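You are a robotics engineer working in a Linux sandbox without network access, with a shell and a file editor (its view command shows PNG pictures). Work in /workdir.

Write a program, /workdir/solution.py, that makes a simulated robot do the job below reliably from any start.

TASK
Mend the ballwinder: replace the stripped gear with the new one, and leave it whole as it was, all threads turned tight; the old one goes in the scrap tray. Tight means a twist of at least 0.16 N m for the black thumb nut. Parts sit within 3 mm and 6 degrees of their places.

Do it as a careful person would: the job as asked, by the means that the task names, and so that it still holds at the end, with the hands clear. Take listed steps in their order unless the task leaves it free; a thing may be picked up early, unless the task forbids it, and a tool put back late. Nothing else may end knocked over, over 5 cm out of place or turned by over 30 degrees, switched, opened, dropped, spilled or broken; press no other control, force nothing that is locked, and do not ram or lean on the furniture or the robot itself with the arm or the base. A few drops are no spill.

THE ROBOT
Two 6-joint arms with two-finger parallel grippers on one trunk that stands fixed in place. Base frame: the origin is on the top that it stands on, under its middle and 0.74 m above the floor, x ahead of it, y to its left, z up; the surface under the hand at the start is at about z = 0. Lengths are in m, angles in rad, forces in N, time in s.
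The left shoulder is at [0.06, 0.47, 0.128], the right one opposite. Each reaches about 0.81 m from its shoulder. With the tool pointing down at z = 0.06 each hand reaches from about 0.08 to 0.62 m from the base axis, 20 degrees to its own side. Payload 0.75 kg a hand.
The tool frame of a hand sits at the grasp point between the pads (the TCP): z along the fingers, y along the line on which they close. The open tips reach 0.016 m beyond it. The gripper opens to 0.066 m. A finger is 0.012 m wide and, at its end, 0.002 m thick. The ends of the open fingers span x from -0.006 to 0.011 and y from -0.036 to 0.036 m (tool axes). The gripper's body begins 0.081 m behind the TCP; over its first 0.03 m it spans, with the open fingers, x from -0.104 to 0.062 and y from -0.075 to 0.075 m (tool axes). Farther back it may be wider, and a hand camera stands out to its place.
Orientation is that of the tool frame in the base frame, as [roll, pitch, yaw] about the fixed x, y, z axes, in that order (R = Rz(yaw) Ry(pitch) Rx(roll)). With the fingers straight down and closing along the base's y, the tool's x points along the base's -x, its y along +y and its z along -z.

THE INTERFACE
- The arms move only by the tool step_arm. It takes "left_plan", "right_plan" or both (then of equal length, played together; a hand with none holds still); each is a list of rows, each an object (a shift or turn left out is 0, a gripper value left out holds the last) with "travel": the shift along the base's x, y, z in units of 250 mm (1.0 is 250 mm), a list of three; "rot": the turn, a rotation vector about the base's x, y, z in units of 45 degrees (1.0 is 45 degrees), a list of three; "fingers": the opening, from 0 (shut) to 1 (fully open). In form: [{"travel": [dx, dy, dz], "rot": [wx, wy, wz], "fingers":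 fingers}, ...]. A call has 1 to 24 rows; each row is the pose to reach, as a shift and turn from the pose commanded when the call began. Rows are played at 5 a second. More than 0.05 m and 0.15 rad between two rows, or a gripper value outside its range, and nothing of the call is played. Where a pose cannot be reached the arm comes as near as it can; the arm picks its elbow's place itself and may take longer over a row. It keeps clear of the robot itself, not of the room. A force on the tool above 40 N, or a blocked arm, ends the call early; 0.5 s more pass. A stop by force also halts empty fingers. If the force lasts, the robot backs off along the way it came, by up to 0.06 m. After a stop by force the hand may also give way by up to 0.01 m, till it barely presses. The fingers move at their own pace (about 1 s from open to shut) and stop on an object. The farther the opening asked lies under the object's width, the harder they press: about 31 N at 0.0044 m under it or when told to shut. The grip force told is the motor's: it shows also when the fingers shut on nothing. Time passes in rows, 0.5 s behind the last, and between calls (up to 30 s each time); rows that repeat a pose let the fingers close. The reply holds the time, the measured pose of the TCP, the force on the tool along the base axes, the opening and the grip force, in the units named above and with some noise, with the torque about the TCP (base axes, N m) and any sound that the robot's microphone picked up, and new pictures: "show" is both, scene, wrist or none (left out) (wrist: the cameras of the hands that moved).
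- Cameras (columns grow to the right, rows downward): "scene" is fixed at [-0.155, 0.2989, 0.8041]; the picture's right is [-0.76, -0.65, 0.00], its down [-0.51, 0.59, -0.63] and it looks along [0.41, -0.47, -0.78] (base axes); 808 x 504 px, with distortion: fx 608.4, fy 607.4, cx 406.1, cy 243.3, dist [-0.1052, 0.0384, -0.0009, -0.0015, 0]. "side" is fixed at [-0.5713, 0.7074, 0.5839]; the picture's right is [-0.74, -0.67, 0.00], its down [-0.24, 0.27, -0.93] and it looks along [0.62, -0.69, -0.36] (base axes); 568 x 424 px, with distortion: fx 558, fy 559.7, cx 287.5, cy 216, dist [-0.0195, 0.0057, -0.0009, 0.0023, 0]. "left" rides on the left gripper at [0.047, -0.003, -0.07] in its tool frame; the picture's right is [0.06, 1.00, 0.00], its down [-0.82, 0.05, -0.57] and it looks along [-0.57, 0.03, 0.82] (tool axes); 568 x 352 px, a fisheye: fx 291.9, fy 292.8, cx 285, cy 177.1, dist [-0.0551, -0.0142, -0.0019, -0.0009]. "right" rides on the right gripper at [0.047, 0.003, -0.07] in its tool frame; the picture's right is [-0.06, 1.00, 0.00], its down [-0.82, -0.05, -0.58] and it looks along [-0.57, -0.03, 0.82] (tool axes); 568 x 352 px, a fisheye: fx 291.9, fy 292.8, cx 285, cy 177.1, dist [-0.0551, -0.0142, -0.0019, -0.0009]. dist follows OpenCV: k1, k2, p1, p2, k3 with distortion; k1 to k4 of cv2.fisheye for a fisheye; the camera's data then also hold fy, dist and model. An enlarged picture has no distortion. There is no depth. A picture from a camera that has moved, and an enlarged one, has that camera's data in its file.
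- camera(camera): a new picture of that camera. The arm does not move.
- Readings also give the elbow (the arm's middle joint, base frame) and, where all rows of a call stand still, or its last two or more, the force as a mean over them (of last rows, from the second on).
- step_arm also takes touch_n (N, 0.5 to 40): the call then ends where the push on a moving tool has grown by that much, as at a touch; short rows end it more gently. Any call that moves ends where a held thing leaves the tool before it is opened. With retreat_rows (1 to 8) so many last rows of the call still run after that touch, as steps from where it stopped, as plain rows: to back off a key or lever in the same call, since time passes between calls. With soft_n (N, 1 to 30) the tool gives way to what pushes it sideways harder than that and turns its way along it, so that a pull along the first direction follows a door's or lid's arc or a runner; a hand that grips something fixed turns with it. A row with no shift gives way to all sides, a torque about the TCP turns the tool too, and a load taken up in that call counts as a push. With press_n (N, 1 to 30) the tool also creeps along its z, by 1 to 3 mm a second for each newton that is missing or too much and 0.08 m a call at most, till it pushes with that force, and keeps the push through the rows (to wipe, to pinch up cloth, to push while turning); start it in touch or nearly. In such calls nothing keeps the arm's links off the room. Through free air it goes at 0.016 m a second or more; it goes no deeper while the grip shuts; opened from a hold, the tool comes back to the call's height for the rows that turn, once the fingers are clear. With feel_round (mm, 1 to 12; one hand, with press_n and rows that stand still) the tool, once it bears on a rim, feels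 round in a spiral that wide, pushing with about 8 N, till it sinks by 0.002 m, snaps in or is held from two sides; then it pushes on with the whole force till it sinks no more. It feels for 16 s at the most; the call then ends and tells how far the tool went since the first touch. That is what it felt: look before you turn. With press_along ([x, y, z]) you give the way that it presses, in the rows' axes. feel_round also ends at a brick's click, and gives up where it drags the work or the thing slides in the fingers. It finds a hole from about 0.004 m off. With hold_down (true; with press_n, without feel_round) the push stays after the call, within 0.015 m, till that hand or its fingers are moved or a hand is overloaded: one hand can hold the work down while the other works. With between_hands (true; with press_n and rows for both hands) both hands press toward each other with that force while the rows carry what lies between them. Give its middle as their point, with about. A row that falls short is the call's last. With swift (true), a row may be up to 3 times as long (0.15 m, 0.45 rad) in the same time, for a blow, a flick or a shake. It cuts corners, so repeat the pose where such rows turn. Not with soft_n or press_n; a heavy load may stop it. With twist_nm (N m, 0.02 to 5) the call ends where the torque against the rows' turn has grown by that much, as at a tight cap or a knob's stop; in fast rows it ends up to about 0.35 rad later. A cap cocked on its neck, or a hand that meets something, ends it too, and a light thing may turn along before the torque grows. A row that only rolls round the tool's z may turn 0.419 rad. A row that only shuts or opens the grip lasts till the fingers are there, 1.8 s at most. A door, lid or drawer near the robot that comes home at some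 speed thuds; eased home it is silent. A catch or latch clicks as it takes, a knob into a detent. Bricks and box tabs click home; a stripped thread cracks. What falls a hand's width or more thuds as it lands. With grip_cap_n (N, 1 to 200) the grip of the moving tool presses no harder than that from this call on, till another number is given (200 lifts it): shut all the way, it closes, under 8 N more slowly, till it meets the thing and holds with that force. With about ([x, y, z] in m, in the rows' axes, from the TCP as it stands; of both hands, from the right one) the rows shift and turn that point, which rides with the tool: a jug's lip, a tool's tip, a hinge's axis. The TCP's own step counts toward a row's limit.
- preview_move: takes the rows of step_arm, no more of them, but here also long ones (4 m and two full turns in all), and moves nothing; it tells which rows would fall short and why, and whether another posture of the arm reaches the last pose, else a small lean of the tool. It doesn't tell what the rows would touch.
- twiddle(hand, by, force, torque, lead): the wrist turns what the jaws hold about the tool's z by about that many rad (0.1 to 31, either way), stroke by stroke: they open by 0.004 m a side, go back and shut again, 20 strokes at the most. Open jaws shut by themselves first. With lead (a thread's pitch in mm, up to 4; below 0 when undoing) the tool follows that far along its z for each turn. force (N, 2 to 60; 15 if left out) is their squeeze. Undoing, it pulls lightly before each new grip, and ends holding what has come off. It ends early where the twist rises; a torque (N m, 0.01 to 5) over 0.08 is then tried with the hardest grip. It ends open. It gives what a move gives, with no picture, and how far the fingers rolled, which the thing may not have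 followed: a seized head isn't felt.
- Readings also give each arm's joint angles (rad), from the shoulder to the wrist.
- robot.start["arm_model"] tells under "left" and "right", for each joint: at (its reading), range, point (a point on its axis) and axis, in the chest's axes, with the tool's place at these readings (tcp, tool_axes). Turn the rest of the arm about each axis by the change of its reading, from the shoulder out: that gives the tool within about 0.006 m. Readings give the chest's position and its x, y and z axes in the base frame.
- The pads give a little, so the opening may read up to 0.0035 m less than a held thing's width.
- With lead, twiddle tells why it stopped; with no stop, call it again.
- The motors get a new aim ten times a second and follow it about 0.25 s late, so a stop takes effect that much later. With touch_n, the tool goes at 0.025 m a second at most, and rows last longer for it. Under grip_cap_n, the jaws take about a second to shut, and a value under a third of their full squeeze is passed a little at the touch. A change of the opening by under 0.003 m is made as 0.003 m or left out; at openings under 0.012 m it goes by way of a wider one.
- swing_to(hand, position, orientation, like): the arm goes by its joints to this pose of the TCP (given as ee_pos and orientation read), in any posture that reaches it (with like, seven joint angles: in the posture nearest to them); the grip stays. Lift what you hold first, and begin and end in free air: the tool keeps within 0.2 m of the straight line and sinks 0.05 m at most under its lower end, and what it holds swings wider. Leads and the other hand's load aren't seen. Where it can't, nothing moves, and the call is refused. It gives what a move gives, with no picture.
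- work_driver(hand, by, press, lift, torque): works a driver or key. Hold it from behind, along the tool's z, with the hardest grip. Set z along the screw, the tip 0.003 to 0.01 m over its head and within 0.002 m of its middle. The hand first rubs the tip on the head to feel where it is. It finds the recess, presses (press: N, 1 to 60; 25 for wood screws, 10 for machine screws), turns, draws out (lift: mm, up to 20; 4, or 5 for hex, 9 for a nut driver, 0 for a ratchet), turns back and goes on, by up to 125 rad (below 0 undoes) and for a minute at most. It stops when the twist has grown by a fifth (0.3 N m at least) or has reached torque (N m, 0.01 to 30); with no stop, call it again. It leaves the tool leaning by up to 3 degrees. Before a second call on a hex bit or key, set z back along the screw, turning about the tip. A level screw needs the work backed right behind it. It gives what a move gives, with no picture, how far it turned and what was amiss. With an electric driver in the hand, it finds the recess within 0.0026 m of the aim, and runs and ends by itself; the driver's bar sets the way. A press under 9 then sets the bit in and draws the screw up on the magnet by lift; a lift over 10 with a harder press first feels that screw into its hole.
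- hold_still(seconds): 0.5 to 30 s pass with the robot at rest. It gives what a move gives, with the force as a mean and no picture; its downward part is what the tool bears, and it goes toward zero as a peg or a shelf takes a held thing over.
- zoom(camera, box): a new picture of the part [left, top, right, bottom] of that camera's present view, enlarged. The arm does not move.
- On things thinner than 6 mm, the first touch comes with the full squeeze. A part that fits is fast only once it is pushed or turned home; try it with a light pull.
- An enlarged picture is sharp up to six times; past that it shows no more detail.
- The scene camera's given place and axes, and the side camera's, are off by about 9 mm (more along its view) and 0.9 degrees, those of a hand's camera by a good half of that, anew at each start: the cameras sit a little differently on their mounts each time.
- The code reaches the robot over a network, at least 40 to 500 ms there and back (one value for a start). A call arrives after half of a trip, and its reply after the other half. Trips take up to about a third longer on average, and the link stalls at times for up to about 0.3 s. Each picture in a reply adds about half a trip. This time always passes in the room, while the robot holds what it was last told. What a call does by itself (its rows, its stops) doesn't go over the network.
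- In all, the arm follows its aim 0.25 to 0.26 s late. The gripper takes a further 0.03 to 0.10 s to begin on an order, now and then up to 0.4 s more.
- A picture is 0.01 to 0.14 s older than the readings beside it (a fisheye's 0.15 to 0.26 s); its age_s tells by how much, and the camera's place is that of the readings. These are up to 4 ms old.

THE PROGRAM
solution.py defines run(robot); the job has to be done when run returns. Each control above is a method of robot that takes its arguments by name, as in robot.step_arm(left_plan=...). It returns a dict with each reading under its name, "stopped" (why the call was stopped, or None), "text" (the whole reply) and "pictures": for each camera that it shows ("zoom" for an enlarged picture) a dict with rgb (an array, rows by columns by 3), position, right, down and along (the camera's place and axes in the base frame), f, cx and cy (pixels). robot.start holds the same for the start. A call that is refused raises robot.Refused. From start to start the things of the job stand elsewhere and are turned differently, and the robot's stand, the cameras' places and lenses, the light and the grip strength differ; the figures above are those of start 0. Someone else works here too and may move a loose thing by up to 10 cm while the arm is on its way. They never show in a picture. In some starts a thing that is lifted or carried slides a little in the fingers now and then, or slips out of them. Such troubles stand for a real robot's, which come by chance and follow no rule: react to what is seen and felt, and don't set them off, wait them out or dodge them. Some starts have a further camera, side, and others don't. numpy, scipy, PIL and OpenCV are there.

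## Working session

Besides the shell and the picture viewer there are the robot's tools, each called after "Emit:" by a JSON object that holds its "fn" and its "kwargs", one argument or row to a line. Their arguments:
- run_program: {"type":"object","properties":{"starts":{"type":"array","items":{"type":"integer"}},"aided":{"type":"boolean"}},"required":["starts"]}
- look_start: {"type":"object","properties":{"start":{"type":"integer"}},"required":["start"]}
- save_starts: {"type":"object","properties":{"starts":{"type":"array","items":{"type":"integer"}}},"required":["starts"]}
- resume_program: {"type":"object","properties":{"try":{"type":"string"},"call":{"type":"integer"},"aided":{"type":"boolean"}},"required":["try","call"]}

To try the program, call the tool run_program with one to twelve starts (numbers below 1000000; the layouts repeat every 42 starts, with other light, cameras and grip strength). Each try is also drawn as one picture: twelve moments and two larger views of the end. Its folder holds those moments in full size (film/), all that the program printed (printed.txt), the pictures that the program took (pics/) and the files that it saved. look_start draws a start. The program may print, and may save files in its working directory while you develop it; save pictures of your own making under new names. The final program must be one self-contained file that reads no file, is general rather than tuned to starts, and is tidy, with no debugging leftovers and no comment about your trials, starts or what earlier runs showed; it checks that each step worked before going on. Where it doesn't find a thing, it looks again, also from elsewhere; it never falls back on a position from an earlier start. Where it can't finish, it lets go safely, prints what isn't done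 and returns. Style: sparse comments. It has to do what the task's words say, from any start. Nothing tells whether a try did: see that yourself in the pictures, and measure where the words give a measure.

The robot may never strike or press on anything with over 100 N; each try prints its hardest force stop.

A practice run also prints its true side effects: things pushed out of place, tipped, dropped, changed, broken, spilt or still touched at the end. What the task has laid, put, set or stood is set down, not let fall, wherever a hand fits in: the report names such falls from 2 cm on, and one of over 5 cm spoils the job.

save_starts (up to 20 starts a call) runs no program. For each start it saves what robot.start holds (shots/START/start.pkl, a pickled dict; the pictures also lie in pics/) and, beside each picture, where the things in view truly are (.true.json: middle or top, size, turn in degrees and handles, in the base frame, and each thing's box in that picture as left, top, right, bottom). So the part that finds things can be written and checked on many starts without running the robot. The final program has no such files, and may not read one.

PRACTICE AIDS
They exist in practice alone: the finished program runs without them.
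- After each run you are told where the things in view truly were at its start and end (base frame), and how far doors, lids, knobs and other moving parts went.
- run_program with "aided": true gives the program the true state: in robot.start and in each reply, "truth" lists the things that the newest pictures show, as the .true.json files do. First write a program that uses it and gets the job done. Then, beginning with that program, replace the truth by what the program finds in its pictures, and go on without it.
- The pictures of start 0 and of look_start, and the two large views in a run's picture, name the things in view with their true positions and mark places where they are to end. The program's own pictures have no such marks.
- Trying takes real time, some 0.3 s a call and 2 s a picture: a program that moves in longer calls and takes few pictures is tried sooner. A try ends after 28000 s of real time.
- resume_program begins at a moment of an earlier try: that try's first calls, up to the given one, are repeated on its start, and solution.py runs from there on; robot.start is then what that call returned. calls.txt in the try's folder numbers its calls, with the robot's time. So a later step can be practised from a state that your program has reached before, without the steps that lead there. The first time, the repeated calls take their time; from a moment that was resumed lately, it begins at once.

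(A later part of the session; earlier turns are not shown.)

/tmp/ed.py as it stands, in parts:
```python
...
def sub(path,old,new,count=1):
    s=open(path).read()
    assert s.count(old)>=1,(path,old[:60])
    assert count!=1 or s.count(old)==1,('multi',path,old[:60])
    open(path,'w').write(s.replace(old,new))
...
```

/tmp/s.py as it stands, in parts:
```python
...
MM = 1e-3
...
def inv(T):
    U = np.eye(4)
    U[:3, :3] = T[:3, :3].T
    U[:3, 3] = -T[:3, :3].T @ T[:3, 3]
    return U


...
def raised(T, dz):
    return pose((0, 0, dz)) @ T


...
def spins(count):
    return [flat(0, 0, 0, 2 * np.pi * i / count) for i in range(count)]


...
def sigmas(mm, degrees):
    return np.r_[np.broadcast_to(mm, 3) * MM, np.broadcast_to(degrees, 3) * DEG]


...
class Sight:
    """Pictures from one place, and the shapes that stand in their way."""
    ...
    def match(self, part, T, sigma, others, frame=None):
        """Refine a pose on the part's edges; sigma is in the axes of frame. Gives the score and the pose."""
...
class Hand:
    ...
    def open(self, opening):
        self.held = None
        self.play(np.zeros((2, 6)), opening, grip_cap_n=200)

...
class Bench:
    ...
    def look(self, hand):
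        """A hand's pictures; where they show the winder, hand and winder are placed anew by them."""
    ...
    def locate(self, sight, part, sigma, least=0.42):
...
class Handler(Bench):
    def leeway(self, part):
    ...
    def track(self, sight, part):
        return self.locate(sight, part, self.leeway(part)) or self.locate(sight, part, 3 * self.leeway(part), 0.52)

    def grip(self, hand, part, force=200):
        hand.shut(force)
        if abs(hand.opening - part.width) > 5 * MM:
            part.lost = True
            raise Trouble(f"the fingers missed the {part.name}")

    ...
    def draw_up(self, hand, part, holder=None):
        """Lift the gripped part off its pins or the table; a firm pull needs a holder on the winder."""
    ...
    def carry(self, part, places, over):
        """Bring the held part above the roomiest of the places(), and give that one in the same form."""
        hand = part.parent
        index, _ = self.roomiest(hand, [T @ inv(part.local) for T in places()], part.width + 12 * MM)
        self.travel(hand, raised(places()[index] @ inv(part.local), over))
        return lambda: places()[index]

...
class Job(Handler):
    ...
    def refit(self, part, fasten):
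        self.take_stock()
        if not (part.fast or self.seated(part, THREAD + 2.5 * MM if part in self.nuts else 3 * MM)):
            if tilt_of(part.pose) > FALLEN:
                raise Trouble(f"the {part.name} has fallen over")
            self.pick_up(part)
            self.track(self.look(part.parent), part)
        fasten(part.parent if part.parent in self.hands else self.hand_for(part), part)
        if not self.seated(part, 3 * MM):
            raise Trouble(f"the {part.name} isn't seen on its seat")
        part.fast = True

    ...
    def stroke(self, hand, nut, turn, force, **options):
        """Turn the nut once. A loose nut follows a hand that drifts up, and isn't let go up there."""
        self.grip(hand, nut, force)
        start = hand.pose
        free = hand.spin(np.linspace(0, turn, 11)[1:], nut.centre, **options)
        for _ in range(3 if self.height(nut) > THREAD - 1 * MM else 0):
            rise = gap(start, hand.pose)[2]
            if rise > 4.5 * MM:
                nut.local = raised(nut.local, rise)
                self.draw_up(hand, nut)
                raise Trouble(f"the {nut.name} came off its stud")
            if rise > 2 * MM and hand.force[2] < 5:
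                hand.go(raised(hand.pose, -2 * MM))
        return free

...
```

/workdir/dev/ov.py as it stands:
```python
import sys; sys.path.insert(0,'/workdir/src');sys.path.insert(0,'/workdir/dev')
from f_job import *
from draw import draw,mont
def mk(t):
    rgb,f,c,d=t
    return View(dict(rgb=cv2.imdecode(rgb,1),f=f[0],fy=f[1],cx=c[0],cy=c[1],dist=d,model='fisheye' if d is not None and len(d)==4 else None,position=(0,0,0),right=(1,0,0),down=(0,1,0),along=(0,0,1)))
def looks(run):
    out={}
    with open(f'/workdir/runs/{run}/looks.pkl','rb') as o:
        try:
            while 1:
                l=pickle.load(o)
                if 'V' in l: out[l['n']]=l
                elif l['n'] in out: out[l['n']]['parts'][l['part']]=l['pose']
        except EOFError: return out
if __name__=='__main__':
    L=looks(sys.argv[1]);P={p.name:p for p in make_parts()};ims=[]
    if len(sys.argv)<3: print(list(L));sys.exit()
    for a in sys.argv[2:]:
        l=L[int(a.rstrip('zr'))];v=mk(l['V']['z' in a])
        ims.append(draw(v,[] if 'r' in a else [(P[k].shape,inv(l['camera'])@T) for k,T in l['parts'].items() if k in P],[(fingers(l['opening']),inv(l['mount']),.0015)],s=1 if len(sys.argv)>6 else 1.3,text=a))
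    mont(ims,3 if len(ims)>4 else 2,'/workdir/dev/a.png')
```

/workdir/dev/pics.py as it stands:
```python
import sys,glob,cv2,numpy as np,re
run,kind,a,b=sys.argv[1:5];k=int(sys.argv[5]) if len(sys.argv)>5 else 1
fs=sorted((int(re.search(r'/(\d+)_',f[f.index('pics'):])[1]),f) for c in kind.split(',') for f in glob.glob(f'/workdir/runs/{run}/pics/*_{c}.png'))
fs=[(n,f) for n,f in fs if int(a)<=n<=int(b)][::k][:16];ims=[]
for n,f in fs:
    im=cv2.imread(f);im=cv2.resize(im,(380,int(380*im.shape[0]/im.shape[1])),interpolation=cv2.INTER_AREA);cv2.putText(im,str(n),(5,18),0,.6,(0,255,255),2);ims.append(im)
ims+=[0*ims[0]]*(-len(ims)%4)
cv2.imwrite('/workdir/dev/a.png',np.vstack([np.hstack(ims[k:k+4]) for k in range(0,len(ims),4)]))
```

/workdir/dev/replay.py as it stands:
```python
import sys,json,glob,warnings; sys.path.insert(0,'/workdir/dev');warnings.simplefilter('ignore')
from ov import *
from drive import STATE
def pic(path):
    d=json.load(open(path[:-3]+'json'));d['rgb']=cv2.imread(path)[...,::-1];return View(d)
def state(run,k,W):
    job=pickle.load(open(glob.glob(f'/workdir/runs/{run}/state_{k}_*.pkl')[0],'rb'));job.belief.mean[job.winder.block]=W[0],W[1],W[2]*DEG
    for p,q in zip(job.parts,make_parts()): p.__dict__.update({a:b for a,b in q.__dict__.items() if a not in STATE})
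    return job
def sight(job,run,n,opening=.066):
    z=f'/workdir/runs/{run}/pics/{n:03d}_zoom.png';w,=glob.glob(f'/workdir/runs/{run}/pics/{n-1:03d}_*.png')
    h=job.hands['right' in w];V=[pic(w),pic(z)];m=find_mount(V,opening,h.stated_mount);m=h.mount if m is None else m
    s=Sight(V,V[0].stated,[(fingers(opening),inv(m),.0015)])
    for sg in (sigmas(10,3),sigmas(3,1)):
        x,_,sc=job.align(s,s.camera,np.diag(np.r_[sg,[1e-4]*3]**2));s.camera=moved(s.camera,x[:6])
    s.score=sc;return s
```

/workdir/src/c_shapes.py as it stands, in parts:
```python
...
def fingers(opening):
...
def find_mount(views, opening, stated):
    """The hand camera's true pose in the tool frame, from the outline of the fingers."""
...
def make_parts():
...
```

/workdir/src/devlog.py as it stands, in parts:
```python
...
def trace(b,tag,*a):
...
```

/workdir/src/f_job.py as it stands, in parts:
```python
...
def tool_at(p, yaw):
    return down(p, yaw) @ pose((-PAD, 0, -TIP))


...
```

```bash
cd /workdir && cat src/b_view.py
```

```text
from a_geom import *  # BUILD


# ---------------------------------------------------------------- pictures

class View:
    """A picture with its lens; points are given in the camera's frame."""

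    def __init__(self, picture):
        self.rgb = picture["rgb"].astype(np.float32)
        self.f = np.array([picture["f"], picture.get("fy") or picture["f"]])
        self.centre = np.array([picture["cx"], picture["cy"]])
        self.dist = picture.get("dist")
        self.fisheye = picture.get("model") == "fisheye"
        self.stated = pose(picture["position"],
                           rotvec(np.c_[picture["right"], picture["down"], picture["along"]]))
        lit = np.ones(self.rgb.shape[:2], np.uint8)
        if self.fisheye:
            v, u = np.indices(lit.shape)
            lit[np.hypot(u - self.centre[0], v - self.centre[1]) > 0.49 * lit.shape[1]] = 0
        lit = cv2.erode(lit, np.ones((5, 5), np.uint8), borderValue=0)
        self.maps = {"lit": lit.astype(np.float32)}

    def project(self, P):
        x, y, z = np.moveaxis(np.asarray(P, float), -1, 0)
        if self.fisheye:
            r = np.hypot(x, y) + 1e-12
            t = np.minimum(np.arctan2(r, z), 1.35)
            scale = t * np.polyval([*self.dist[::-1], 1], t * t) / r
            x, y = x * scale, y * scale
        else:
            z = np.maximum(z, 0.3 * np.hypot(x, y) + 1e-6)
            x, y = x / z, y / z
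            if self.dist is not None:
                k1, k2, p1, p2, k3 = self.dist
                r2 = np.minimum(x * x + y * y, 1.2)
                scale = np.polyval([k3, k2, k1, 1], r2)
                x, y = (x * scale + 2 * p1 * x * y + p2 * (r2 + 2 * x * x),
                        y * scale + 2 * p2 * x * y + p1 * (r2 + 2 * y * y))
        return np.stack([x, y], -1) * self.f + self.centre

    def map(self, name):
        if name not in self.maps:
            self.maps[name] = TONES[name](self).astype(np.float32)
        return self.maps[name]

    def edge_distances(self):
        """Distance to the nearest edge, for each of eight edge directions."""
        if "edges" not in self.maps:
            root = cv2.GaussianBlur(np.sqrt(self.rgb + 10), (0, 0), 0.9)
            gx, gy = (cv2.Sobel(root, cv2.CV_32F, *d) * 25 for d in ((1, 0), (0, 1)))
            channel = (gx * gx + gy * gy).argmax(-1)[..., None]
            gx, gy = (np.take_along_axis(g, channel, -1)[..., 0] for g in (gx, gy))
            edge = cv2.Canny(gx.astype(np.int16), gy.astype(np.int16), 30, 60, L2gradient=True) * self.maps["lit"] > 0
            angle = np.arctan2(gy, gx)
            self.maps["edges"] = np.array([
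                cv2.distanceTransform(np.uint8(~edge | (abs(wrap(angle - k * np.pi / 8, np.pi)) > 0.4)),
                                      cv2.DIST_L2, 3) for k in range(8)])
        return self.maps["edges"]

    def sample(self, name, uv):
        return sample(self.map(name), uv)

    def shows(self, uv):
        return self.sample("lit", uv) > 0.99


def sample(image, uv):
    count = uv[..., 0].size
    grid = np.zeros((-(-count // 1000) * 1000 or 1000, 2), np.float32)
    grid[:count] = uv.reshape(-1, 2)
    out = cv2.remap(image, grid.reshape(-1, 1000, 2), None, cv2.INTER_LINEAR, borderMode=cv2.BORDER_REPLICATE)
    return out.reshape(len(grid), -1)[:count].reshape(uv.shape[:-1] + image.shape[2:])


def ramp(x, zero, one):
    return np.clip((x - zero) / (one - zero), 0, 1)


def ratio(view, i, j):
    return view.map("log")[..., i] - view.map("log")[..., j]


def warmth(view):
    """Whether red outweighs green about as much as on the table's wood, whatever the colour cast."""
    warm = ratio(view, 0, 1)
    wood = (abs(warm - 0.38) < 0.18) & (abs(ratio(view, 1, 2) - warm) < 0.3) & (view.map("tone")[..., 0] > 70)
    return ramp(warm - np.percentile(np.r_[warm[wood], 0.35], 75), -0.19, -0.13)


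def lightness(view):
    """Logarithm of each channel against the green of the table's wood."""
    wood = view.map("wood") > 0.5
    return view.map("log") - np.median(view.map("log")[wood | ~wood.any(), 1])


TONES = {
    "tone": lambda v: cv2.GaussianBlur(v.rgb, (0, 0), 0.7),
    "log": lambda v: np.log(v.map("tone") + 8),
    "dark": lambda v: -np.log(v.map("tone").max(-1) + 15),
    "red": lambda v: ramp(ratio(v, 0, 1) - ratio(v, 1, 2), 0.45, 0.7),
    "yellow": lambda v: ramp(ratio(v, 1, 2) - ratio(v, 0, 1), 0.45, 0.75) * ramp(ratio(v, 0, 1), 0.0, 0.1),
    "green": lambda v: ramp(ratio(v, 1, 0), 0.0, 0.2) * ramp(ratio(v, 1, 2), -0.25, -0.1),
    "blue": lambda v: ramp(ratio(v, 2, 0), 0.25, 0.5) * ramp(ratio(v, 2, 1), 0.1, 0.3),
    "warm": warmth,
    "wood": lambda v: v.map("warm") * (1 - v.map("red")) * (1 - v.map("yellow")),
    "plain": lambda v: (1 - v.map("warm")) * (1 - v.map("green")) * (1 - v.map("blue")),
    "pale": lambda v: v.map("plain") * ramp(lightness(v)[..., 1], -0.3, 0.1),
    "dim": lambda v: ramp(lightness(v).max(-1), 0.05, -0.35) * (1 - v.map("green")) * (1 - v.map("blue")),
    "black": lambda v: np.maximum(v.map("dim"), v.map("plain")),  # it may glare
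}


# ---------------------------------------------------------------- shapes

class Shape:
    """Convex solids and their edges; sizes are given in mm."""

    def __init__(self, step=1.5):
        self.step = step
        self.points, self.tangents = np.zeros((0, 3)), np.zeros((0, 3))
        self.solids, self.drums = [], []

    def add(self, P, tangent):
        self.points = np.r_[self.points, P * MM]
        self.tangents = np.r_[self.tangents, np.broadcast_to(tangent, P.shape)]
        return self

    def spread(self, length):
        n = max(int(length / self.step + 0.37), 2)
        return (np.arange(n)[:, None] + 0.5) / n

    def line(self, *corners):
        for a, b in zip(np.array(corners[:-1], float), np.array(corners[1:], float)):
            self.add(a + (b - a) * self.spread(norm(b - a)), (b - a) / norm(b - a))
        return self

    def ring(self, z, r, x=0, y=0):
        t = 2 * np.pi * self.spread(max(2 * np.pi * r, 24 * self.step))
        return self.add(np.c_[x + r * np.cos(t), y + r * np.sin(t), z + 0 * t],
                        np.c_[-np.sin(t), np.cos(t), 0 * t])

    def solid(self, corners):
        corners = np.array(corners, float) * MM
        planes = np.unique(ConvexHull(corners).equations.round(6), axis=0)
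        self.solids.append((corners, planes))
        return self

    def box(self, x0, x1, y0, y1, z0, z1):
        loop = [(x0, y0), (x1, y0), (x1, y1), (x0, y1), (x0, y0)]
        for z in (z0, z1):
            self.line(*[(*c, z) for c in loop])
        for c in loop[:4]:
            self.line((*c, z0), (*c, z1))
        return self.solid([(*c, z) for c in loop[:4] for z in (z0, z1)])

    def drum(self, z0, z1, r0, r1=None, x=0, y=0, rims=(0, 1)):
        ends = (z0, r0), (z1, r1 or r0)
        for i in rims:
            self.ring(*ends[i], x, y)
        t = self.spread(z1 - z0)
        self.drums.append((np.array([x, y]) * MM, (ends[0] + np.subtract(*ends[::-1]) * t) * MM,
                           (ends[1][1] - r0) / (z1 - z0)))
        turn = np.arange(20) * np.pi / 10
        return self.solid([(x + r * np.cos(a), y + r * np.sin(a), z) for z, r in ends for a in turn])

    def edges(self, eye):
        """Edge points and their directions, with the drums' outlines as seen from eye."""
        points, tangents = [self.points], [self.tangents]
        for centre, zr, slope in self.drums:
            d = eye[:2] - centre
            cosine = (zr[0, 1] + slope * (eye[2] - zr[0, 0])) / (norm(d) + 1e-9)
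            if abs(cosine) < 0.95:
                for a in np.arctan2(d[1], d[0]) + np.array([-1, 1]) * np.arccos(cosine):
                    u = np.array([np.cos(a), np.sin(a)])
                    points.append(np.c_[centre + zr[:, 1:] * u, zr[:, 0]])
                    tangents.append(np.tile([*slope * u, 1], (len(zr), 1)))
        return np.vstack(points), np.vstack(tangents)

    def hides(self, eye, P, grow):
        hidden = np.zeros(len(P), bool)
        for _, planes in self.solids:
            start = planes[:, :3] @ eye + planes[:, 3] - grow
            rate = (P - eye) @ planes[:, :3].T + 1e-15
            t = -start / rate
            enter = np.where(rate < 0, t, 0).max(1, initial=0)
            hidden |= enter < np.where(rate > 0, t, 1).min(1, initial=1)
        return hidden


def visible_edges(shape, T, screens):
    """The edges of a shape at T (camera frame) that neither it nor the screens hide."""
    eye = inv(T)[:3, 3]
    P, D = shape.edges(eye)
    seen = ~shape.hides(eye, P, -0.15 * MM)
    P, D = P[seen], D[seen]
    for screen, S, grow in screens:
        S = inv(S)
        seen = ~screen.hides(S[:3, 3], apply(S @ T, P), grow)
        P, D = P[seen], D[seen]
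    return P, D


def edge_pixels(view, T, P, D):
    uv = view.project(apply(T, P))
    along = view.project(apply(T, P + 0.2 * MM * D)) - uv
    along /= np.linalg.norm(along, axis=-1, keepdims=True) + 1e-12
    return uv, along[..., ::-1] * (1, -1)


def find_edges(view, uv, normal, reach, least=0.35):
    """Offset along each normal to the best edge within reach, and its weight."""
    steps = np.arange(-reach - 1.5, reach + 1.6, 0.5)
    across = uv[:, None] + steps[:, None] * normal[:, None]
    side = normal[:, None, ::-1] * (1, -1)
    profile = sum(view.sample("tone", across + k * side) for k in (-1, 0, 1)) / 3
    profile /= 2 * np.sqrt(profile.mean((1, 2), keepdims=True) + 10)
    g = np.linalg.norm(profile[:, 4:] - profile[:, :-4], axis=-1) * view.shows(across[:, 2:-2])
    before, here, after = g[:, :-2], g[:, 1:-1], g[:, 2:]
    offsets = steps[3:-3]
    peaks = np.where((here >= before) & (here > after) & (here > least), here, 0)
    best = (np.sqrt(peaks) * np.exp(-(offsets / reach) ** 2)).argmax(1)
    a, b, c, peak = (m[np.arange(len(uv)), best] for m in (before, here, after, peaks))
    fine = np.clip(0.25 * (a - c) / np.minimum(a - 2 * b + c, -1e-6), -0.25, 0.25)
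    return offsets[best] + fine, np.clip(peak / (4 * least), 0, 1)


def firmness(sigma):
    return np.linalg.inv(sigma) if np.ndim(sigma) == 2 else np.diag(np.array(sigma, float) ** -2)


def seek(view, layout, sigma, screens=()):
    """Random search, ever finer, for the place where the shapes' edges meet the picture's."""
    rng = np.random.default_rng(0)
    x = np.zeros(len(sigma))
    items = layout(x)
    nudged = [layout(x + d) for d in np.eye(len(x)) * 1e-5]
    found = []
    for i, (shape, T) in enumerate(items):
        P, D = visible_edges(shape, T, [*screens, *[(s, S, 0.0) for s, S in items[:i] + items[i + 1:]]])
        uv, normal = edge_pixels(view, T, P, D)
        J = np.stack([view.project(apply(n[i][1], P)) - uv for n in nudged], -1) * 1e5
        seen = view.shows(uv)
        found.append((uv[seen], normal[seen], J[seen]))
    uv, normal, J = (np.concatenate(m) for m in zip(*found))
    if len(uv) < 10:
        return x
    way = np.round(np.arctan2(normal[:, 1], normal[:, 0]) * 8 / np.pi).astype(int) % 8
    share = np.bincount(way)[way] ** -0.7
    used = rng.choice(len(uv), min(len(uv), 300), False, share / share.sum())
    uv, way, J = uv[used], way[used], J[used].reshape(-1, len(x))
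    distances, prior, motion = view.edge_distances(), firmness(sigma), J.T @ J / len(uv)
    limit = np.array(distances.shape[:0:-1]) - 1
    spread = np.sqrt(np.trace(np.linalg.solve(prior, motion)))
    best = np.zeros((1, len(x)))
    for stage, scale in enumerate(np.geomspace(max(spread / 2.5, 1.5), 0.5, 7)):
        cover = np.linalg.inv(prior + motion / scale ** 2 if stage else prior / 1.5)
        tries = rng.multivariate_normal(0 * x, cover, 800 if stage else 2500, check_valid="ignore")
        tries = np.r_[best, tries + best[np.arange(len(tries)) % len(best)]]
        at = np.clip(np.rint(uv + (tries @ J.T).reshape(len(tries), -1, 2)), 0, limit).astype(int)
        cost = np.minimum(distances[way, at[..., 1], at[..., 0]] / (1.5 * scale + 1.5), 1).mean(1)
        cost += 0.002 * ((tries @ prior) * tries).sum(1)
        best = tries[cost.argsort()[:max(60 >> stage, 8)]]
    return best[0]


def fit(views, layout, x, sigma, screens=(), reaches=(4, 3, 2, 2)):
    """Fit x so that the shapes of layout(x) lie on the pictures' edges.

    Gives x, its covariance, and the share of edge points matched in the worst direction.
    """
    x = np.array(x, float)
    prior = firmness(sigma)
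    for reach in reaches:
        items = layout(x)
        nudged = [layout(x + d) for d in np.eye(len(x)) * 1e-5]
        rows = [np.zeros((0, len(x) + 4))]
        for i, (shape, T) in enumerate(items):
            others = [(s, S, 0.0) for s, S in items[:i] + items[i + 1:]]
            all_P, all_D = visible_edges(shape, T, [*screens, *others])
            for view in views:
                uv, normal = edge_pixels(view, T, all_P, all_D)
                seen = view.shows(uv)
                if seen.any():
                    P, uv, normal = all_P[seen], uv[seen], normal[seen]
                    J = [((view.project(apply(n[i][1], P)) - uv) * normal).sum(1) * 1e5 for n in nudged]
                    offset, weight = find_edges(view, uv, normal, reach)
                    rows.append(np.c_[np.transpose(J), offset, weight, normal])
        rows = np.vstack(rows)
        J, offset, weight, normal = rows[:, :-4], rows[:, -4], rows[:, -3], rows[:, -2:]
        step = np.zeros(len(x))
        for scale in np.geomspace(reach, max(reach / 5, 0.5), 6):
            w = 0.25 * weight / (1 + ((offset - J @ step) / scale) ** 2) ** 2
            H = J.T @ (J * w[:, None]) + prior
            step = np.linalg.solve(H, J.T @ (w * offset) - prior @ x)
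        x += step
    matched = normal[(weight > 0) & (abs(offset - J @ step) < 1.25)]
    shares = np.linalg.eigvals(np.linalg.solve(normal.T @ normal + np.eye(2), matched.T @ matched))
    return x, np.linalg.inv(H), shares.real.min()


def outline(view, items, size=None, origin=(0, 0)):
    mask = np.zeros(size or view.rgb.shape[:2], np.uint8)
    for shape, T, *_ in items:
        for corners, _ in shape.solids:
            P = apply(T, corners)
            if (P[:, 2] > 0.35 * np.linalg.norm(P, axis=1)).any():
                uv = view.project(P[P[:, 2] > 0]) - origin
                cv2.fillConvexPoly(mask, cv2.convexHull(np.int32(uv * 16)), 1, shift=4)
    return mask


def grown(mask, pixels):
    return cv2.dilate(mask, cv2.getStructuringElement(cv2.MORPH_ELLIPSE, (2 * pixels + 1,) * 2))


CELL = 4 * MM
GRID = np.moveaxis(np.mgrid[-0.2:0.6:CELL, -0.52:0.52:CELL, 0:1][..., 0], 0, -1)


def cell_of(P):
    return tuple(np.clip(np.rint((P - GRID[0, 0])[..., k] / CELL), 0, GRID.shape[k] - 1).astype(int) for k in (0, 1))


class Sight:
    """Pictures from one place, and the shapes that stand in their way."""

    def __init__(self, views, camera, screens=()):
        self.views, self.view, self.camera, self.screens = views, views[0], camera, list(screens)

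    def pixels(self, P):
        return self.view.project(apply(inv(self.camera), P))

    def hiding(self, parts):
        return self.screens + [(p.shape, inv(self.camera) @ p.pose, 0.0) for p in parts]

    def open_pixels(self, parts=()):
        return self.view.map("lit") * (1 - grown(outline(self.view, self.hiding(parts)), 2))

    def plan(self, tone):
        """A tone as it lies on the table."""
        return sample(self.view.map(tone) * self.open_pixels(), self.pixels(GRID))

    def share(self, tone, part, T, others=()):
        """How much of the part's outline at T has this tone; a sliver of it counts for little."""
        whole = outline(self.view, [(part.shape, inv(self.camera) @ T)])
        seen = whole * self.open_pixels([p for p in others if p.pose[2, 3] > T[2, 3] + 3 * MM])
        return (seen * self.view.map(tone)).sum() / max(seen.sum() + 30, 0.3 * whole.sum())

    def spot(self, part, rests, others, near=None, within=1.0):
        """Poses at which the part's outline encloses its colour, best first, with their contrast."""
        known = self.open_pixels(others)
        image = (self.view.map(part.tone) - 0.5 * self.view.map("wood")) * known
        middle = np.mean([apply(T, part.middle) for T in rests], 0) * (0, 0, 1)
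        plan = sample(image, self.pixels(GRID + middle))
        scale = part.width / CELL / 3
        blobs = cv2.GaussianBlur(plan, (0, 0), scale) - cv2.GaussianBlur(plan, (0, 0), 2.5 * scale)
        blobs *= cv2.GaussianBlur(np.maximum(plan, 0), (0, 0), scale)
        if near is not None:
            blobs *= np.linalg.norm(GRID[..., :2] - near[:2], axis=-1) < within
        blobs *= blobs == grown(blobs, int(3 * scale))
        found = []
        for cell in np.argsort(-blobs, None)[:min(6, (blobs > 0.02).sum())]:
            seed = GRID.reshape(-1, 3)[cell]
            tries = [pose((seed - apply(T, part.middle)) * (1, 1, 0)) @ T for T in rests]
            tries = sorted((self.slide(part, T, image, known) for T in tries), key=lambda m: -m[0])
            found += [self.slide(part, T, image, known) for _, T in tries[:4]]
        return sorted(found, key=lambda m: -m[0])

    def slide(self, part, T, image, known):
        uv = self.pixels(apply(T, part.corners))
        low, span = np.int32(uv.min(0)), np.int32(np.ptp(uv, axis=0)) + 2
        rim, reach = int(2 + 0.15 * span.min()), int(0.6 * span.max())
        if span.max() > 600:
            return 0.0, T
        inside = outline(self.view, [(part.shape, inv(self.camera) @ T)], tuple(span[::-1] + 2 * rim), low - rim)
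        shift = np.c_[np.eye(2), rim + reach - low]
        crops = [cv2.warpAffine(m, shift, (span + 2 * (rim + reach)).tolist()) for m in (image, known)]
        contrast = 0
        for sign, mask in ((1, inside), (-1, grown(inside, rim) - inside)):
            total, seen = (cv2.matchTemplate(m, np.float32(mask / max(mask.sum(), 1)), cv2.TM_CCORR) for m in crops)
            contrast += sign * total / np.maximum(seen, 0.7)
        _, best, _, at = cv2.minMaxLoc(contrast)
        here, *beside = self.pixels(apply(T, part.middle) + np.eye(3, k=-1) * MM)
        step = np.linalg.lstsq(np.transpose(beside - here), np.subtract(at, reach), rcond=None)[0] * MM
        return best, pose((*step, 0)) @ T

    def match(self, part, T, sigma, others, frame=None):
        """Refine a pose on the part's edges; sigma is in the axes of frame. Gives the score and the pose."""
        frame = T if frame is None else frame
        to_camera, local, screens = inv(self.camera) @ frame, inv(frame) @ T, self.hiding(others)
        layout = lambda x: [(part.shape, to_camera @ pose(x[:3], x[3:]) @ local)]
        x, _, score = fit(self.views, layout, seek(self.view, layout, sigma, screens), sigma, screens)
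        return score, frame @ pose(x[:3], x[3:]) @ local
```

```bash
cd /workdir && cat dev/held.py; cat dev/ed.py; cat dev/stub_drop.py; cat dev/drive.py; ls runs/056_start244/pics | grep zoom.png | awk -F_ '{print $1}' | sort -n | tr '\n' ' '
```

```text
import sys,re,glob,warnings; sys.path.insert(0,'/workdir/dev');warnings.simplefilter('ignore')
from ov import *
np.set_printoptions(suppress=True,linewidth=200,precision=1)
P={p.name:p for p in make_parts()}
def old():
    shape = Shape(1).drum(0, 20.4, 9.9).drum(20.7, 46.3, 8.3, y=-44)
    for x in (-7, 7): shape.line((x, -7, 20.7), (x, -50, 20.7)).line((x, -7, 16), (x, -50, 16))
    return shape.solid([(x, y, z) for x in (-7, 7) for y in (0, -25, -50) for z in (16, 20.7)])
shapes={str(z):crank_shape().ring(z,9.9) for z in (14.8,15.2,15.6,16,16.4)}
def held(run):
    L=looks(run);step=0;up=False;ns=[]
    for ln in open(f'runs/{run}/trace.txt'):
        if m:=re.search(r'===== (\d+) ',ln): step=int(m[1])
        if step!=11: continue
        if 'hand up' in ln: ns=[]
        if 'locate crank' in ln and int(ln.split()[0]) not in ns: ns.append(int(ln.split()[0]))
        if 'LANDED' in ln: return [L[n] for n in ns]
    return []
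if __name__=='__main__':
    tot={k:[] for k in shapes}
    for run in sys.argv[1:]:
        ls=held(run)[:-1]
        if not ls: continue
        S=[(Sight([mk(v) for v in l['V']],l['mount'],[(fingers(l['opening']),inv(l['mount']),.0015)]),l['mount']@inv(l['camera'])@l['parts']['crank']) for l in ls];out=[]
        for name,sh in shapes.items():
            rng=np.random.default_rng(1);part=Part('crank','red',sh);R=[]
            for s,_ in S:
                for k in range(3):
                    T0=moved(S[0][1],rng.normal(0,sigmas([1,.1,1.5],[.3,2,1])))
                    sc,T=s.match(part,T0,sigmas([3,.5,3],[1.2,5,7]),[],np.eye(4));R.append(np.r_[gap(S[0][1],T)[[0,2,4]]/[MM,MM,DEG],sc*100])
            R=np.array(R);tot[name].append(np.r_[R.std(0)[:3],R.mean(0),abs(R[:,1]-np.median(R[:,1])).max()]);out.append('%s z %.1f..%.1f'%(name,R[:,1].min(),R[:,1].max()))
        print(run,*out,sep=' | ')
    np.set_printoptions(precision=2)
    for k in tot: print(k,np.mean(tot[k],0),np.max(tot[k],0))
import sys,re
def sub(path,old,new,count=1):
    s=open(path).read()
    assert s.count(old)>=1,(path,old[:60])
    assert count!=1 or s.count(old)==1,('multi',path,old[:60])
    open(path,'w').write(s.replace(old,new))
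def setdef(path,name,new):
    """replace def `name` (function or method) with new text"""
    L=open(path).read().split('\n')
    idx=[i for i,l in enumerate(L) if re.match(r'\s*def %s\('%name,l)]
    assert len(idx)==1,(path,name,idx)
    i=idx[0];ind=len(L[i])-len(L[i].lstrip());j=i+1
    while j<len(L) and (not L[j].strip() or len(L[j])-len(L[j].lstrip())>ind): j+=1
    while not L[j-1].strip(): j-=1
    if not new.strip():
        while j<len(L) and not L[j].strip(): j+=1
        L[i:j]=[]
    else: L[i:j]=new.strip('\n').split('\n')
    open(path,'w').write('\n'.join(L).rstrip('\n')+'\n')
A,B,C,D,E,F=['/workdir/src/%s.py'%n for n in('a_geom','b_view','c_shapes','d_hand','e_bench','f_job')]
import sys; sys.path.insert(0,'/workdir/dev')
from drive import *
PLANS={42:{2:.5,7:.4,9:.7},69:{5:.4,8:.95,9:.3},51:{3:.7,8:.3,9:.9}}
def run(robot):
    import builtins
    out=builtins.print
    builtins.print=lambda *a,**k: None if str(a[0]).endswith("slipped out of the fingers.") else out(*a,**k)
    n=int(os.getcwd().split("start")[-1]);rng=np.random.default_rng(n)
    plan={(n+4*i)%12+1:rng.uniform(.1,1) for i in range(3)}
    drive(robot,first=dropper(PLANS.get(n,plan)))
import sys; sys.path.insert(0,'/workdir/src')
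import traceback,glob,shutil,os
from f_job import *
CUR=[0]
STATE=('parent','local','lost','fast','parked')
def drive(robot,resume=None,stop=None,first=None,extra=None):
    t0=time.time();name='';i=-1
    if resume:
        path,=glob.glob('/workdir/runs/%s/state_%s_*.pkl'%resume);job=pickle.load(open(path,'rb'));k=resume[1];job.robot.r=robot;job.robot.Refused=robot.Refused;job.robot.start=robot.start;job.work=None
        for p,q in zip(job.parts,make_parts()): p.__dict__.update({a:b for a,b in q.__dict__.items() if a not in STATE})
    else: job=Job(Tap(robot));k=0
    try:
        if first: first(job)
        for i,(name,step) in enumerate(job.steps()):
            if i<k: continue
            job.mishaps=None
            if i>k: pickle.dump(job,open('state_%d_%d.pkl'%(i,job.robot.n),'wb'))
            job.mishaps=Trouble,robot.Refused
            if i==stop: break
            CUR[0]=i
            trace(job,'=====',i,name,'t=%.0f real=%.0f'%(job.robot.t,time.time()-t0));job.attempt(step)
        else: print('ALL DONE')
        if extra: extra(job)
    except Exception as e:
        trace(job,'FAILED',traceback.format_exc()[-900:]);print('FAILED in',i,name,repr(e)[:200])
    pickle.dump(SPRING,open('spring.pkl','wb'))
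    print('real %.0f'%(time.time()-t0))

def dropper(plan):
    """plan: {step index: fraction of the first carry}; the fingers let go there, once"""
    def first(job):
        play=Hand.play;todo=dict(plan)
        def hooked(h,steps,opening=None,**o):
            k=CUR[0]
            if h.held and k in todo and sys._getframe(1).f_code.co_name=='travel':
                n=max(int(todo.pop(k)*len(steps)),1);w=h.opening+.012
                play(h,steps[:n],opening,**o)
                trace(job,'DROP',h.held.name,f(apply(inv(job.winder.pose),h.held.pose[:3,3])/MM))
                return play(h,np.zeros((3,6)),[w,w,0])
            return play(h,steps,opening,**o)
        Hand.play=hooked
    return first
006 009 015 018 027 035 045 055 059 064 082 088 107 114 120 125 129 141 152 160 175 185 195 209 221 232 244 255 270 283 288 302 310 319 323 327 352 357 372 379 383 387 398 405 412 422 431 444 455 464 475 484 491 505 510 525 532 536 541 556 568 573 578 597 602 610 615 620 624 640 645 659 668 673 677 682 690 696 700 710 720 727 734 738 742 747 753 757 765 773 778 795 802 807 815 821 826 843 848 852 864 869 874 886 891 895 903 911 916 926 934 938 956 962 967 974 979 984 993 999 1003 1011 1017 1023 1037 1047 1052 1056 1061 1067 1071 1077 1084 1088 1095 1103 1106 1114 1120 1125 1138 1145 1149 1156 1161 1166 1179 1185 1189 1198 1204 1209 1217 1222 1226 1233 1239 1245 1253 1260 1264 1271 1277 1281 1288 1294 1300 1314 1323 1328 1333 1337 1341 1346 1351 1355 1368 1377 1385 1393 1397 1401 1410 1415 1418 1422 1433 1444 1456 1467 1476 1483 1497 1506 1515 1524 1536 1545 1554 1559 1563 1567 1572 1577 1580 1586 1596 1604 1613 1623 1633 1643 1652 1659 1669 1679 1692 1706 1718 1727 1731 1735 1740 1745 1748 1752 1766 1776 1780 1789 1793 1797 1805 1810 1816 1827 1840 1844 
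```

```bash
cd /workdir && cat > dev/ends.py <<'EOF'
import sys,re,glob,warnings; sys.path.insert(0,'/workdir/dev');warnings.simplefilter('ignore')
from ov import *
P={p.name:p for p in make_parts()};part=P['bridge']
def held(run):
    L=looks(run);step=0;ns=[]
    for ln in open(f'runs/{run}/trace.txt'):
        if m:=re.search(r'===== (\d+) ',ln): step=int(m[1])
        if step!=8: continue
        if 'hand up' in ln: pre=ns;ns=[]
        if 'locate bridge' in ln and int(ln.split()[0]) not in ns: ns.append(int(ln.split()[0]))
        if 'LANDED' in ln: return [L[n] for n in pre[-3:]+ns[:2]]
    return []
for run in sys.argv[1:]:
    try: ls=held(run)
    except Exception as e: continue
    out=[]
    for i,l in enumerate(ls):
        s=Sight([mk(v) for v in l['V']],l['mount'],[(fingers(l['opening']),inv(l['mount']),.0015)]);T=l['mount']@inv(l['camera'])@l['parts']['bridge']
        sg=sigmas([3,.5,3],[1.2,5,4]) if i>=3 else sigmas([7,7,2],[.5,.5,4])
        out.append('%.2f/%.2f'%tuple(s.match(part,T@t,sg,[],np.eye(4))[0] for t in spins(2)))
    print(run,*out)
EOF
python3 dev/ends.py $(ls runs | grep -E '^05[2-5]_')
```

```text
052_start139 0.95/0.54 0.96/0.44 0.94/0.42 0.92/0.41 0.82/0.39
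052_start141 0.92/0.55 0.89/0.42 0.84/0.41 0.83/0.43 0.86/0.38
052_start147 0.94/0.57 0.87/0.41 0.83/0.44 0.85/0.36 0.82/0.41
052_start150 0.94/0.48 0.94/0.42 0.90/0.42 0.92/0.39 0.89/0.40
052_start151 0.89/0.54 0.83/0.27 0.75/0.26 0.85/0.40 0.80/0.42
052_start152 0.88/0.55 0.81/0.50 0.80/0.42 0.81/0.40 0.80/0.41
052_start153 0.96/0.53 0.97/0.48 0.97/0.45 0.96/0.41 0.90/0.45
052_start154 0.97/0.55 0.95/0.40 0.95/0.41 0.94/0.41 0.84/0.39
052_start155 0.98/0.56 0.95/0.44 0.92/0.42 0.93/0.43 0.83/0.42
052_start156 0.93/0.53 0.82/0.39 0.80/0.37 0.85/0.38 0.85/0.39
052_start160 0.95/0.53 0.90/0.43 0.91/0.41 0.93/0.45 0.90/0.42
052_start161 0.87/0.51 0.78/0.42 0.74/0.32 0.70/0.31 0.74/0.44
053_start157 0.95/0.54 0.93/0.43 0.91/0.41 0.90/0.42 0.84/0.44
053_start158 0.96/0.53 0.95/0.42 0.92/0.39 0.93/0.41 0.83/0.38
053_start159 0.95/0.54 0.89/0.49 0.86/0.38 0.85/0.41 0.79/0.43
053_start162 0.96/0.51 0.98/0.48 0.94/0.43 0.93/0.38 0.84/0.43
053_start163 0.93/0.50 0.93/0.44 0.93/0.41 0.91/0.39 0.86/0.38
053_start164 0.87/0.53 0.82/0.51 0.79/0.43 0.81/0.43 0.88/0.43
053_start176 0.93/0.49 0.83/0.42 0.84/0.41 0.85/0.48 0.77/0.44
053_start177 0.90/0.57 0.85/0.52 0.80/0.42 0.82/0.47 0.80/0.45
053_start189 0.95/0.52 0.96/0.48 0.95/0.40 0.93/0.37 0.85/0.43
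053_start203 0.92/0.52 0.92/0.44 0.91/0.39 0.91/0.35 0.84/0.40
054_start165 0.97/0.50 0.98/0.42 0.95/0.42 0.96/0.39 0.88/0.39
054_start166 0.94/0.54 0.88/0.42 0.85/0.39 0.86/0.38 0.82/0.43
054_start167
054_start168 0.96/0.54 0.96/0.45 0.95/0.39 0.98/0.42 0.91/0.44
054_start190 0.94/0.59 0.88/0.51 0.84/0.47 0.87/0.43 0.79/0.41
054_start191 0.94/0.49 0.96/0.39 0.93/0.37 0.95/0.40 0.87/0.41
054_start192
054_start193 0.97/0.49 0.96/0.22 0.93/0.44 0.94/0.37 0.91/0.43
054_start42 0.92/0.49 0.86/0.26 0.91/0.38 0.87/0.34 0.82/0.46
054_start69 0.98/0.53 0.96/0.40 0.95/0.42 0.94/0.41 0.90/0.42
055_start192 0.95/0.56 0.91/0.46 0.87/0.41 0.91/0.41 0.86/0.41
055_start194 0.96/0.50 0.93/0.32 0.93/0.42 0.90/0.39 0.91/0.45
055_start195 0.96/0.54 0.95/0.42 0.90/0.45 0.92/0.42 0.77/0.38
055_start196 0.97/0.55 0.94/0.41 0.90/0.41 0.93/0.40 0.84/0.40
055_start198 0.97/0.54 0.94/0.41 0.89/0.39 0.93/0.42 0.88/0.38
055_start199 0.93/0.50 0.96/0.38 0.92/0.40 0.96/0.39 0.88/0.37
```

```bash
cd /workdir && cat > /tmp/t.py <<'EOF'
import sys; sys.path.insert(0,'/workdir/dev')
from replay import *
run='056_start244';part={p.name:p for p in make_parts()}['bridge']
job=state('055_start199',8,(0.2,0,90))
for n in (795,802,807,815,1037,1047,1056,1061,1067,1077,1084,1095,1103,1328,1337,1346,1355):
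    z=f'/workdir/runs/{run}/pics/{n:03d}_zoom.png';w,=glob.glob(f'/workdir/runs/{run}/pics/{n-1:03d}_*.png')
    h=job.hands['right' in w];V=[pic(w),pic(z)];m=find_mount(V,.0272,h.stated_mount)
    if m is None: print(n,'not held');continue
    s=Sight(V,m,[(fingers(.0272),inv(m),.0015)]);T=inv(tool_at((0,0,part.tips),0));out=[]
    for k in (1,3):
        for t in spins(2):
            sc,U=s.match(part,T@t,k*sigmas([3,.5,3],[1.2,5,4]),[],np.eye(4));out.append('%.2f x%5.1f'%(sc,(U[0,3]-T[0,3])/MM))
    print(n,h.name,*out,sep=' | ')
EOF
python3 /tmp/t.py; python3 dev/pics.py 056_start244 zoom 536 660
```

```text
795 | right | 0.87 x  0.7 | 0.45 x  4.7 | 0.86 x  0.7 | 0.43 x  4.7
802 | right | 0.90 x  0.7 | 0.41 x  5.0 | 0.90 x  0.7 | 0.40 x  4.0
807 | right | 0.95 x  0.7 | 0.40 x  1.5 | 0.95 x  0.7 | 0.43 x  0.9
815 | right | 0.86 x  0.5 | 0.43 x  4.5 | 0.86 x  0.5 | 0.41 x  3.8
1037 | right | 0.11 x  4.4 | 0.08 x  4.4 | 0.31 x-10.7 | 0.23 x-18.9
1047 not held
1056 not held
1061 not held
1067 | right | 0.90 x  0.6 | 0.39 x  5.0 | 0.90 x  0.6 | 0.41 x  4.4
1077 | right | 0.88 x  0.6 | 0.41 x  4.1 | 0.88 x  0.6 | 0.42 x  5.1
1084 | right | 0.91 x  0.6 | 0.37 x  4.4 | 0.91 x  0.6 | 0.35 x  4.8
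1095 | right | 0.88 x  0.6 | 0.41 x  3.9 | 0.88 x  0.6 | 0.46 x  5.0
1103 | right | 0.91 x  0.6 | 0.37 x  4.6 | 0.90 x  0.6 | 0.45 x  0.7
1328 not held
1337 not held
1346 not held
1355 | right | 0.88 x  0.2 | 0.40 x -0.3 | 0.89 x  0.2 | 0.40 x -0.3
```

View /workdir/dev/a.png

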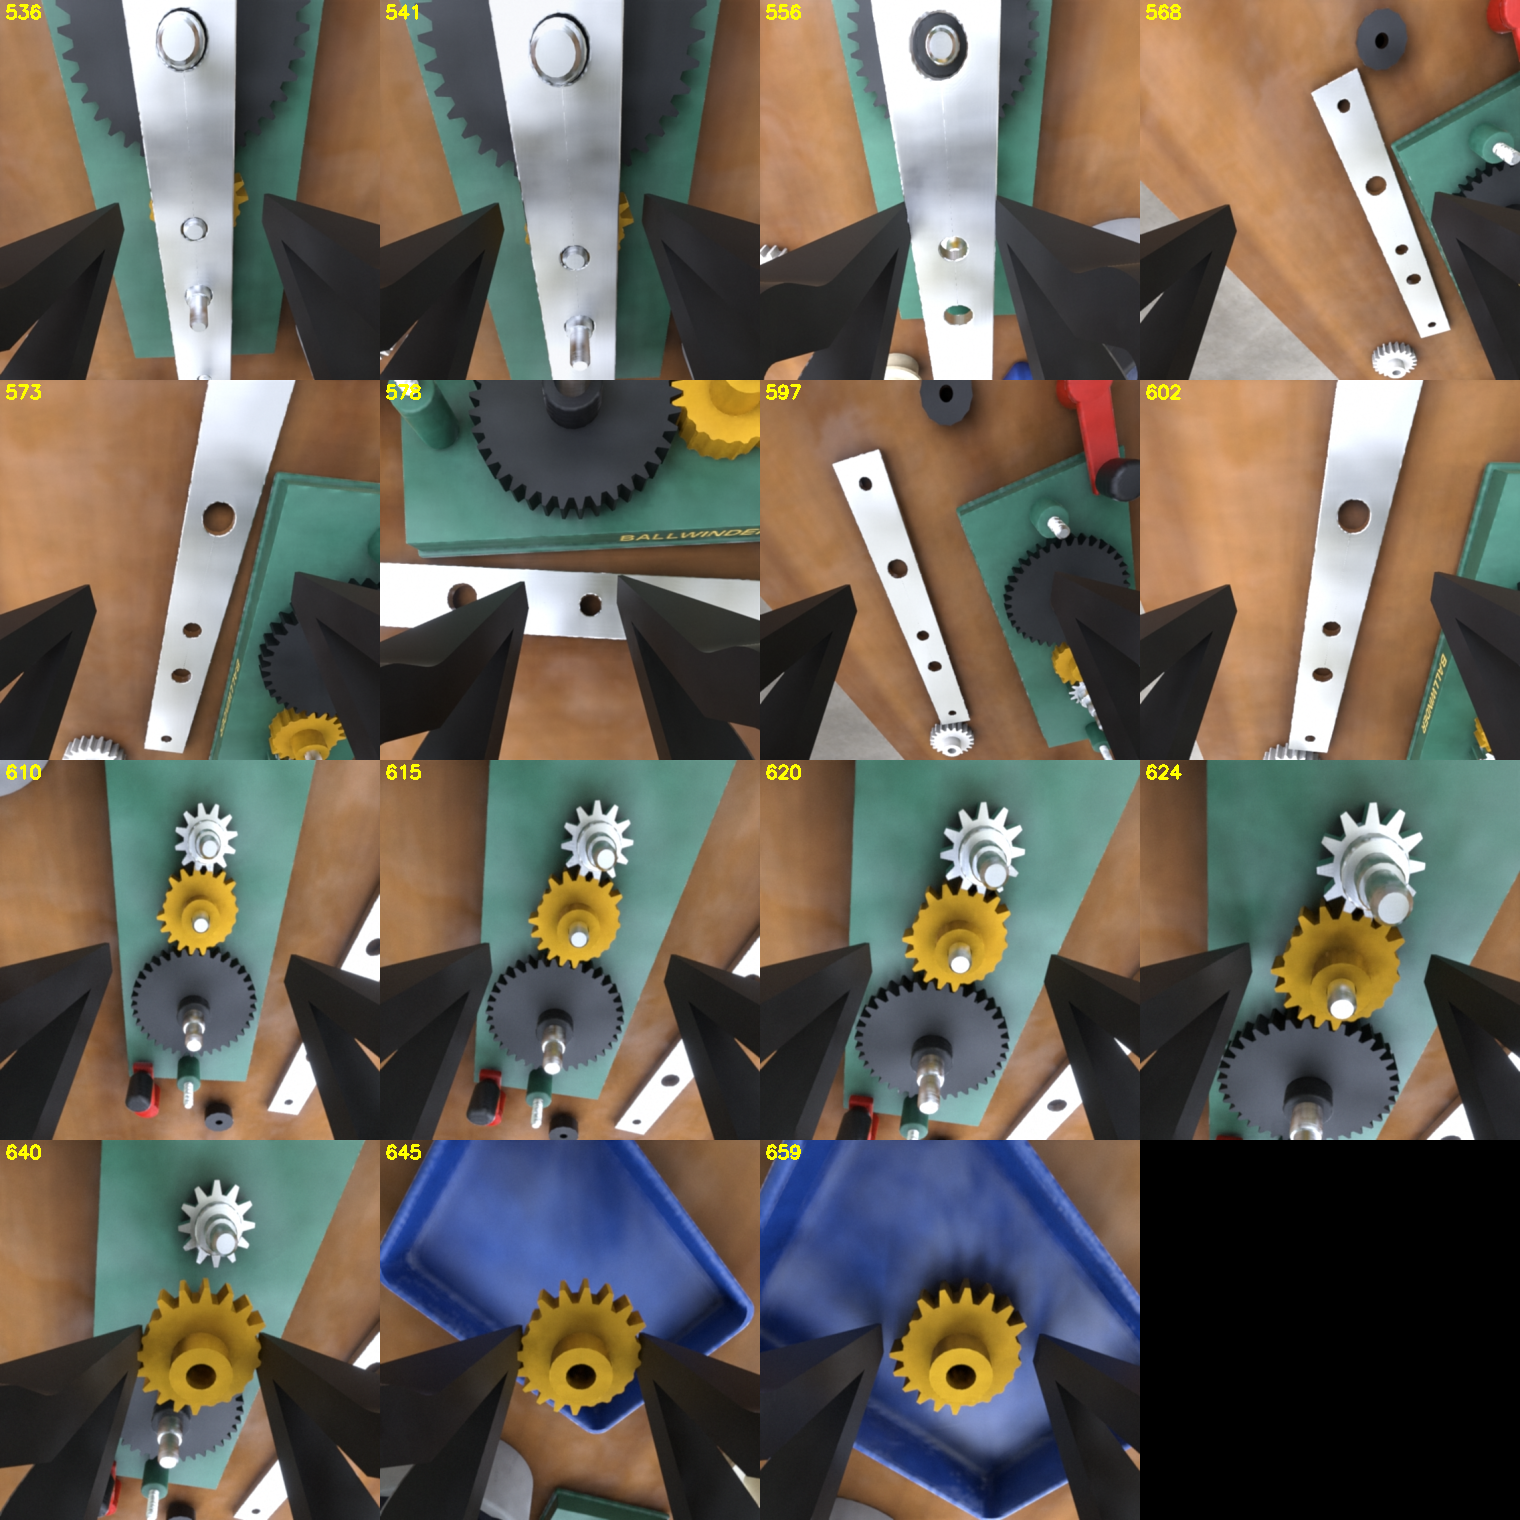

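```bash
cd /workdir && python3 - <<'EOF'
import sys; sys.path.insert(0,'dev')
from ed import *
sub(F,'''    def grip(self, hand, part, force=200):''','''    def check_grip(self, part):
        """See how a part just picked up sits in the fingers; the bridge may have been mistaken end for end."""
        sight, held = self.look(part.parent), part.local
        for turn in spins(2) if part is self.bridge else ():
            part.local = held @ turn
            if self.locate(sight, part, 3 * self.leeway(part), 0.64):
                return
        part.local = held
        self.track(sight, part)

    def grip(self, hand, part, force=200):''')
sub(F,'''        hand = part.parent
        self.track(self.look(hand), part)
        place =''','''        hand = part.parent
        self.check_grip(part)
        place =''')
sub(F,'''            self.track(self.look(part.parent), part)
''','''            self.check_grip(part)
''')
sub(F,'''                nut.local = raised(nut.local, rise)
                self.draw_up(hand, nut)''','''                nut.local = raised(nut.local, rise)
                self.grip(hand, nut)
                self.draw_up(hand, nut)''')
EOF
python3 dev/build.py /tmp/s.py; diff /tmp/s.py dev/built_056.py; cp dev/stub_drop.py solution.py; python3 -c "
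import numpy as np
for n in (252,253,255,256,257,259,273,287):
    rng=np.random.default_rng(n);print(n,n%42,{(n+4*i)%12+1:round(rng.uniform(.1,1),2) for i in range(3)})"
```

```text
unused globals set()
1867 lines; longest 120
621c621
<     shape = Shape(1).drum(0, 20.6, 9.9).ring(15.6, 9.9)
---
>     shape = Shape(1).drum(0, 20.6, 9.9)
1067,1068d1066
<             if part in (self.cone, self.crank):  # they hang askew till they are pressed home
<                 sigma = sigmas([1.5, 1.5, 5], [5, 5, 15])
1401,1410d1398
<     def check_grip(self, part):
<         """See how a part just picked up sits in the fingers; the bridge may have been mistaken end for end."""
<         sight, held = self.look(part.parent), part.local
<         for turn in spins(2) if part is self.bridge else ():
<             part.local = held @ turn
<             if self.locate(sight, part, 3 * self.leeway(part), 0.64):
<                 return
<         part.local = held
<         self.track(sight, part)
< 
1503c1491
<             rest = np.eye(4)
---
>             rest, grips = np.eye(4), []
1505c1493
<             rest = part.pose
---
>             rest, grips = part.pose, [inv(part.pose) @ handle_grip(part, part.pose, SLANT)]
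1507,1508c1495
<             rest = min((down((0, 0, 0), 0, lean) @ part.local for lean in (50 * DEG, -SLANT)), key=tilt_of)
<         grips = [inv(rest) @ handle_grip(part, rest, SLANT)] if tilt_of(rest) > 60 * DEG else []
---
>             rest, grips = down((0, 0, 0), 0, 50 * DEG) @ part.local, []
1514c1501
<         self.check_grip(part)
---
>         self.track(self.look(hand), part)
1652c1639
<             self.check_grip(part)
---
>             self.track(self.look(part.parent), part)
1740d1726
<                 self.grip(hand, nut)
1784,1785c1770
<             entered = gate - self.height(part) > (6 if part in (self.cone, self.crank) else 3) * MM
<             if entered and (part is not self.bridge or abs(part.pose[2, 0]) < 1.2 * DEG):
---
>             if self.height(part) < gate - 3 * MM and (part is not self.bridge or abs(part.pose[2, 0]) < 1.2 * DEG):
252 0 {1: 0.61, 5: 0.57, 9: 0.83}
253 1 {2: 0.33, 6: 0.67, 10: 0.17}
255 3 {4: 0.83, 8: 0.53, 12: 0.8}
256 4 {5: 0.74, 9: 0.99, 1: 1.0}
257 5 {6: 0.77, 10: 0.86, 2: 0.6}
259 7 {8: 0.64, 12: 0.58, 4: 0.67}
273 21 {10: 0.27, 2: 0.83, 6: 0.69}
287 35 {12: 0.87, 4: 0.74, 8: 0.11}
```

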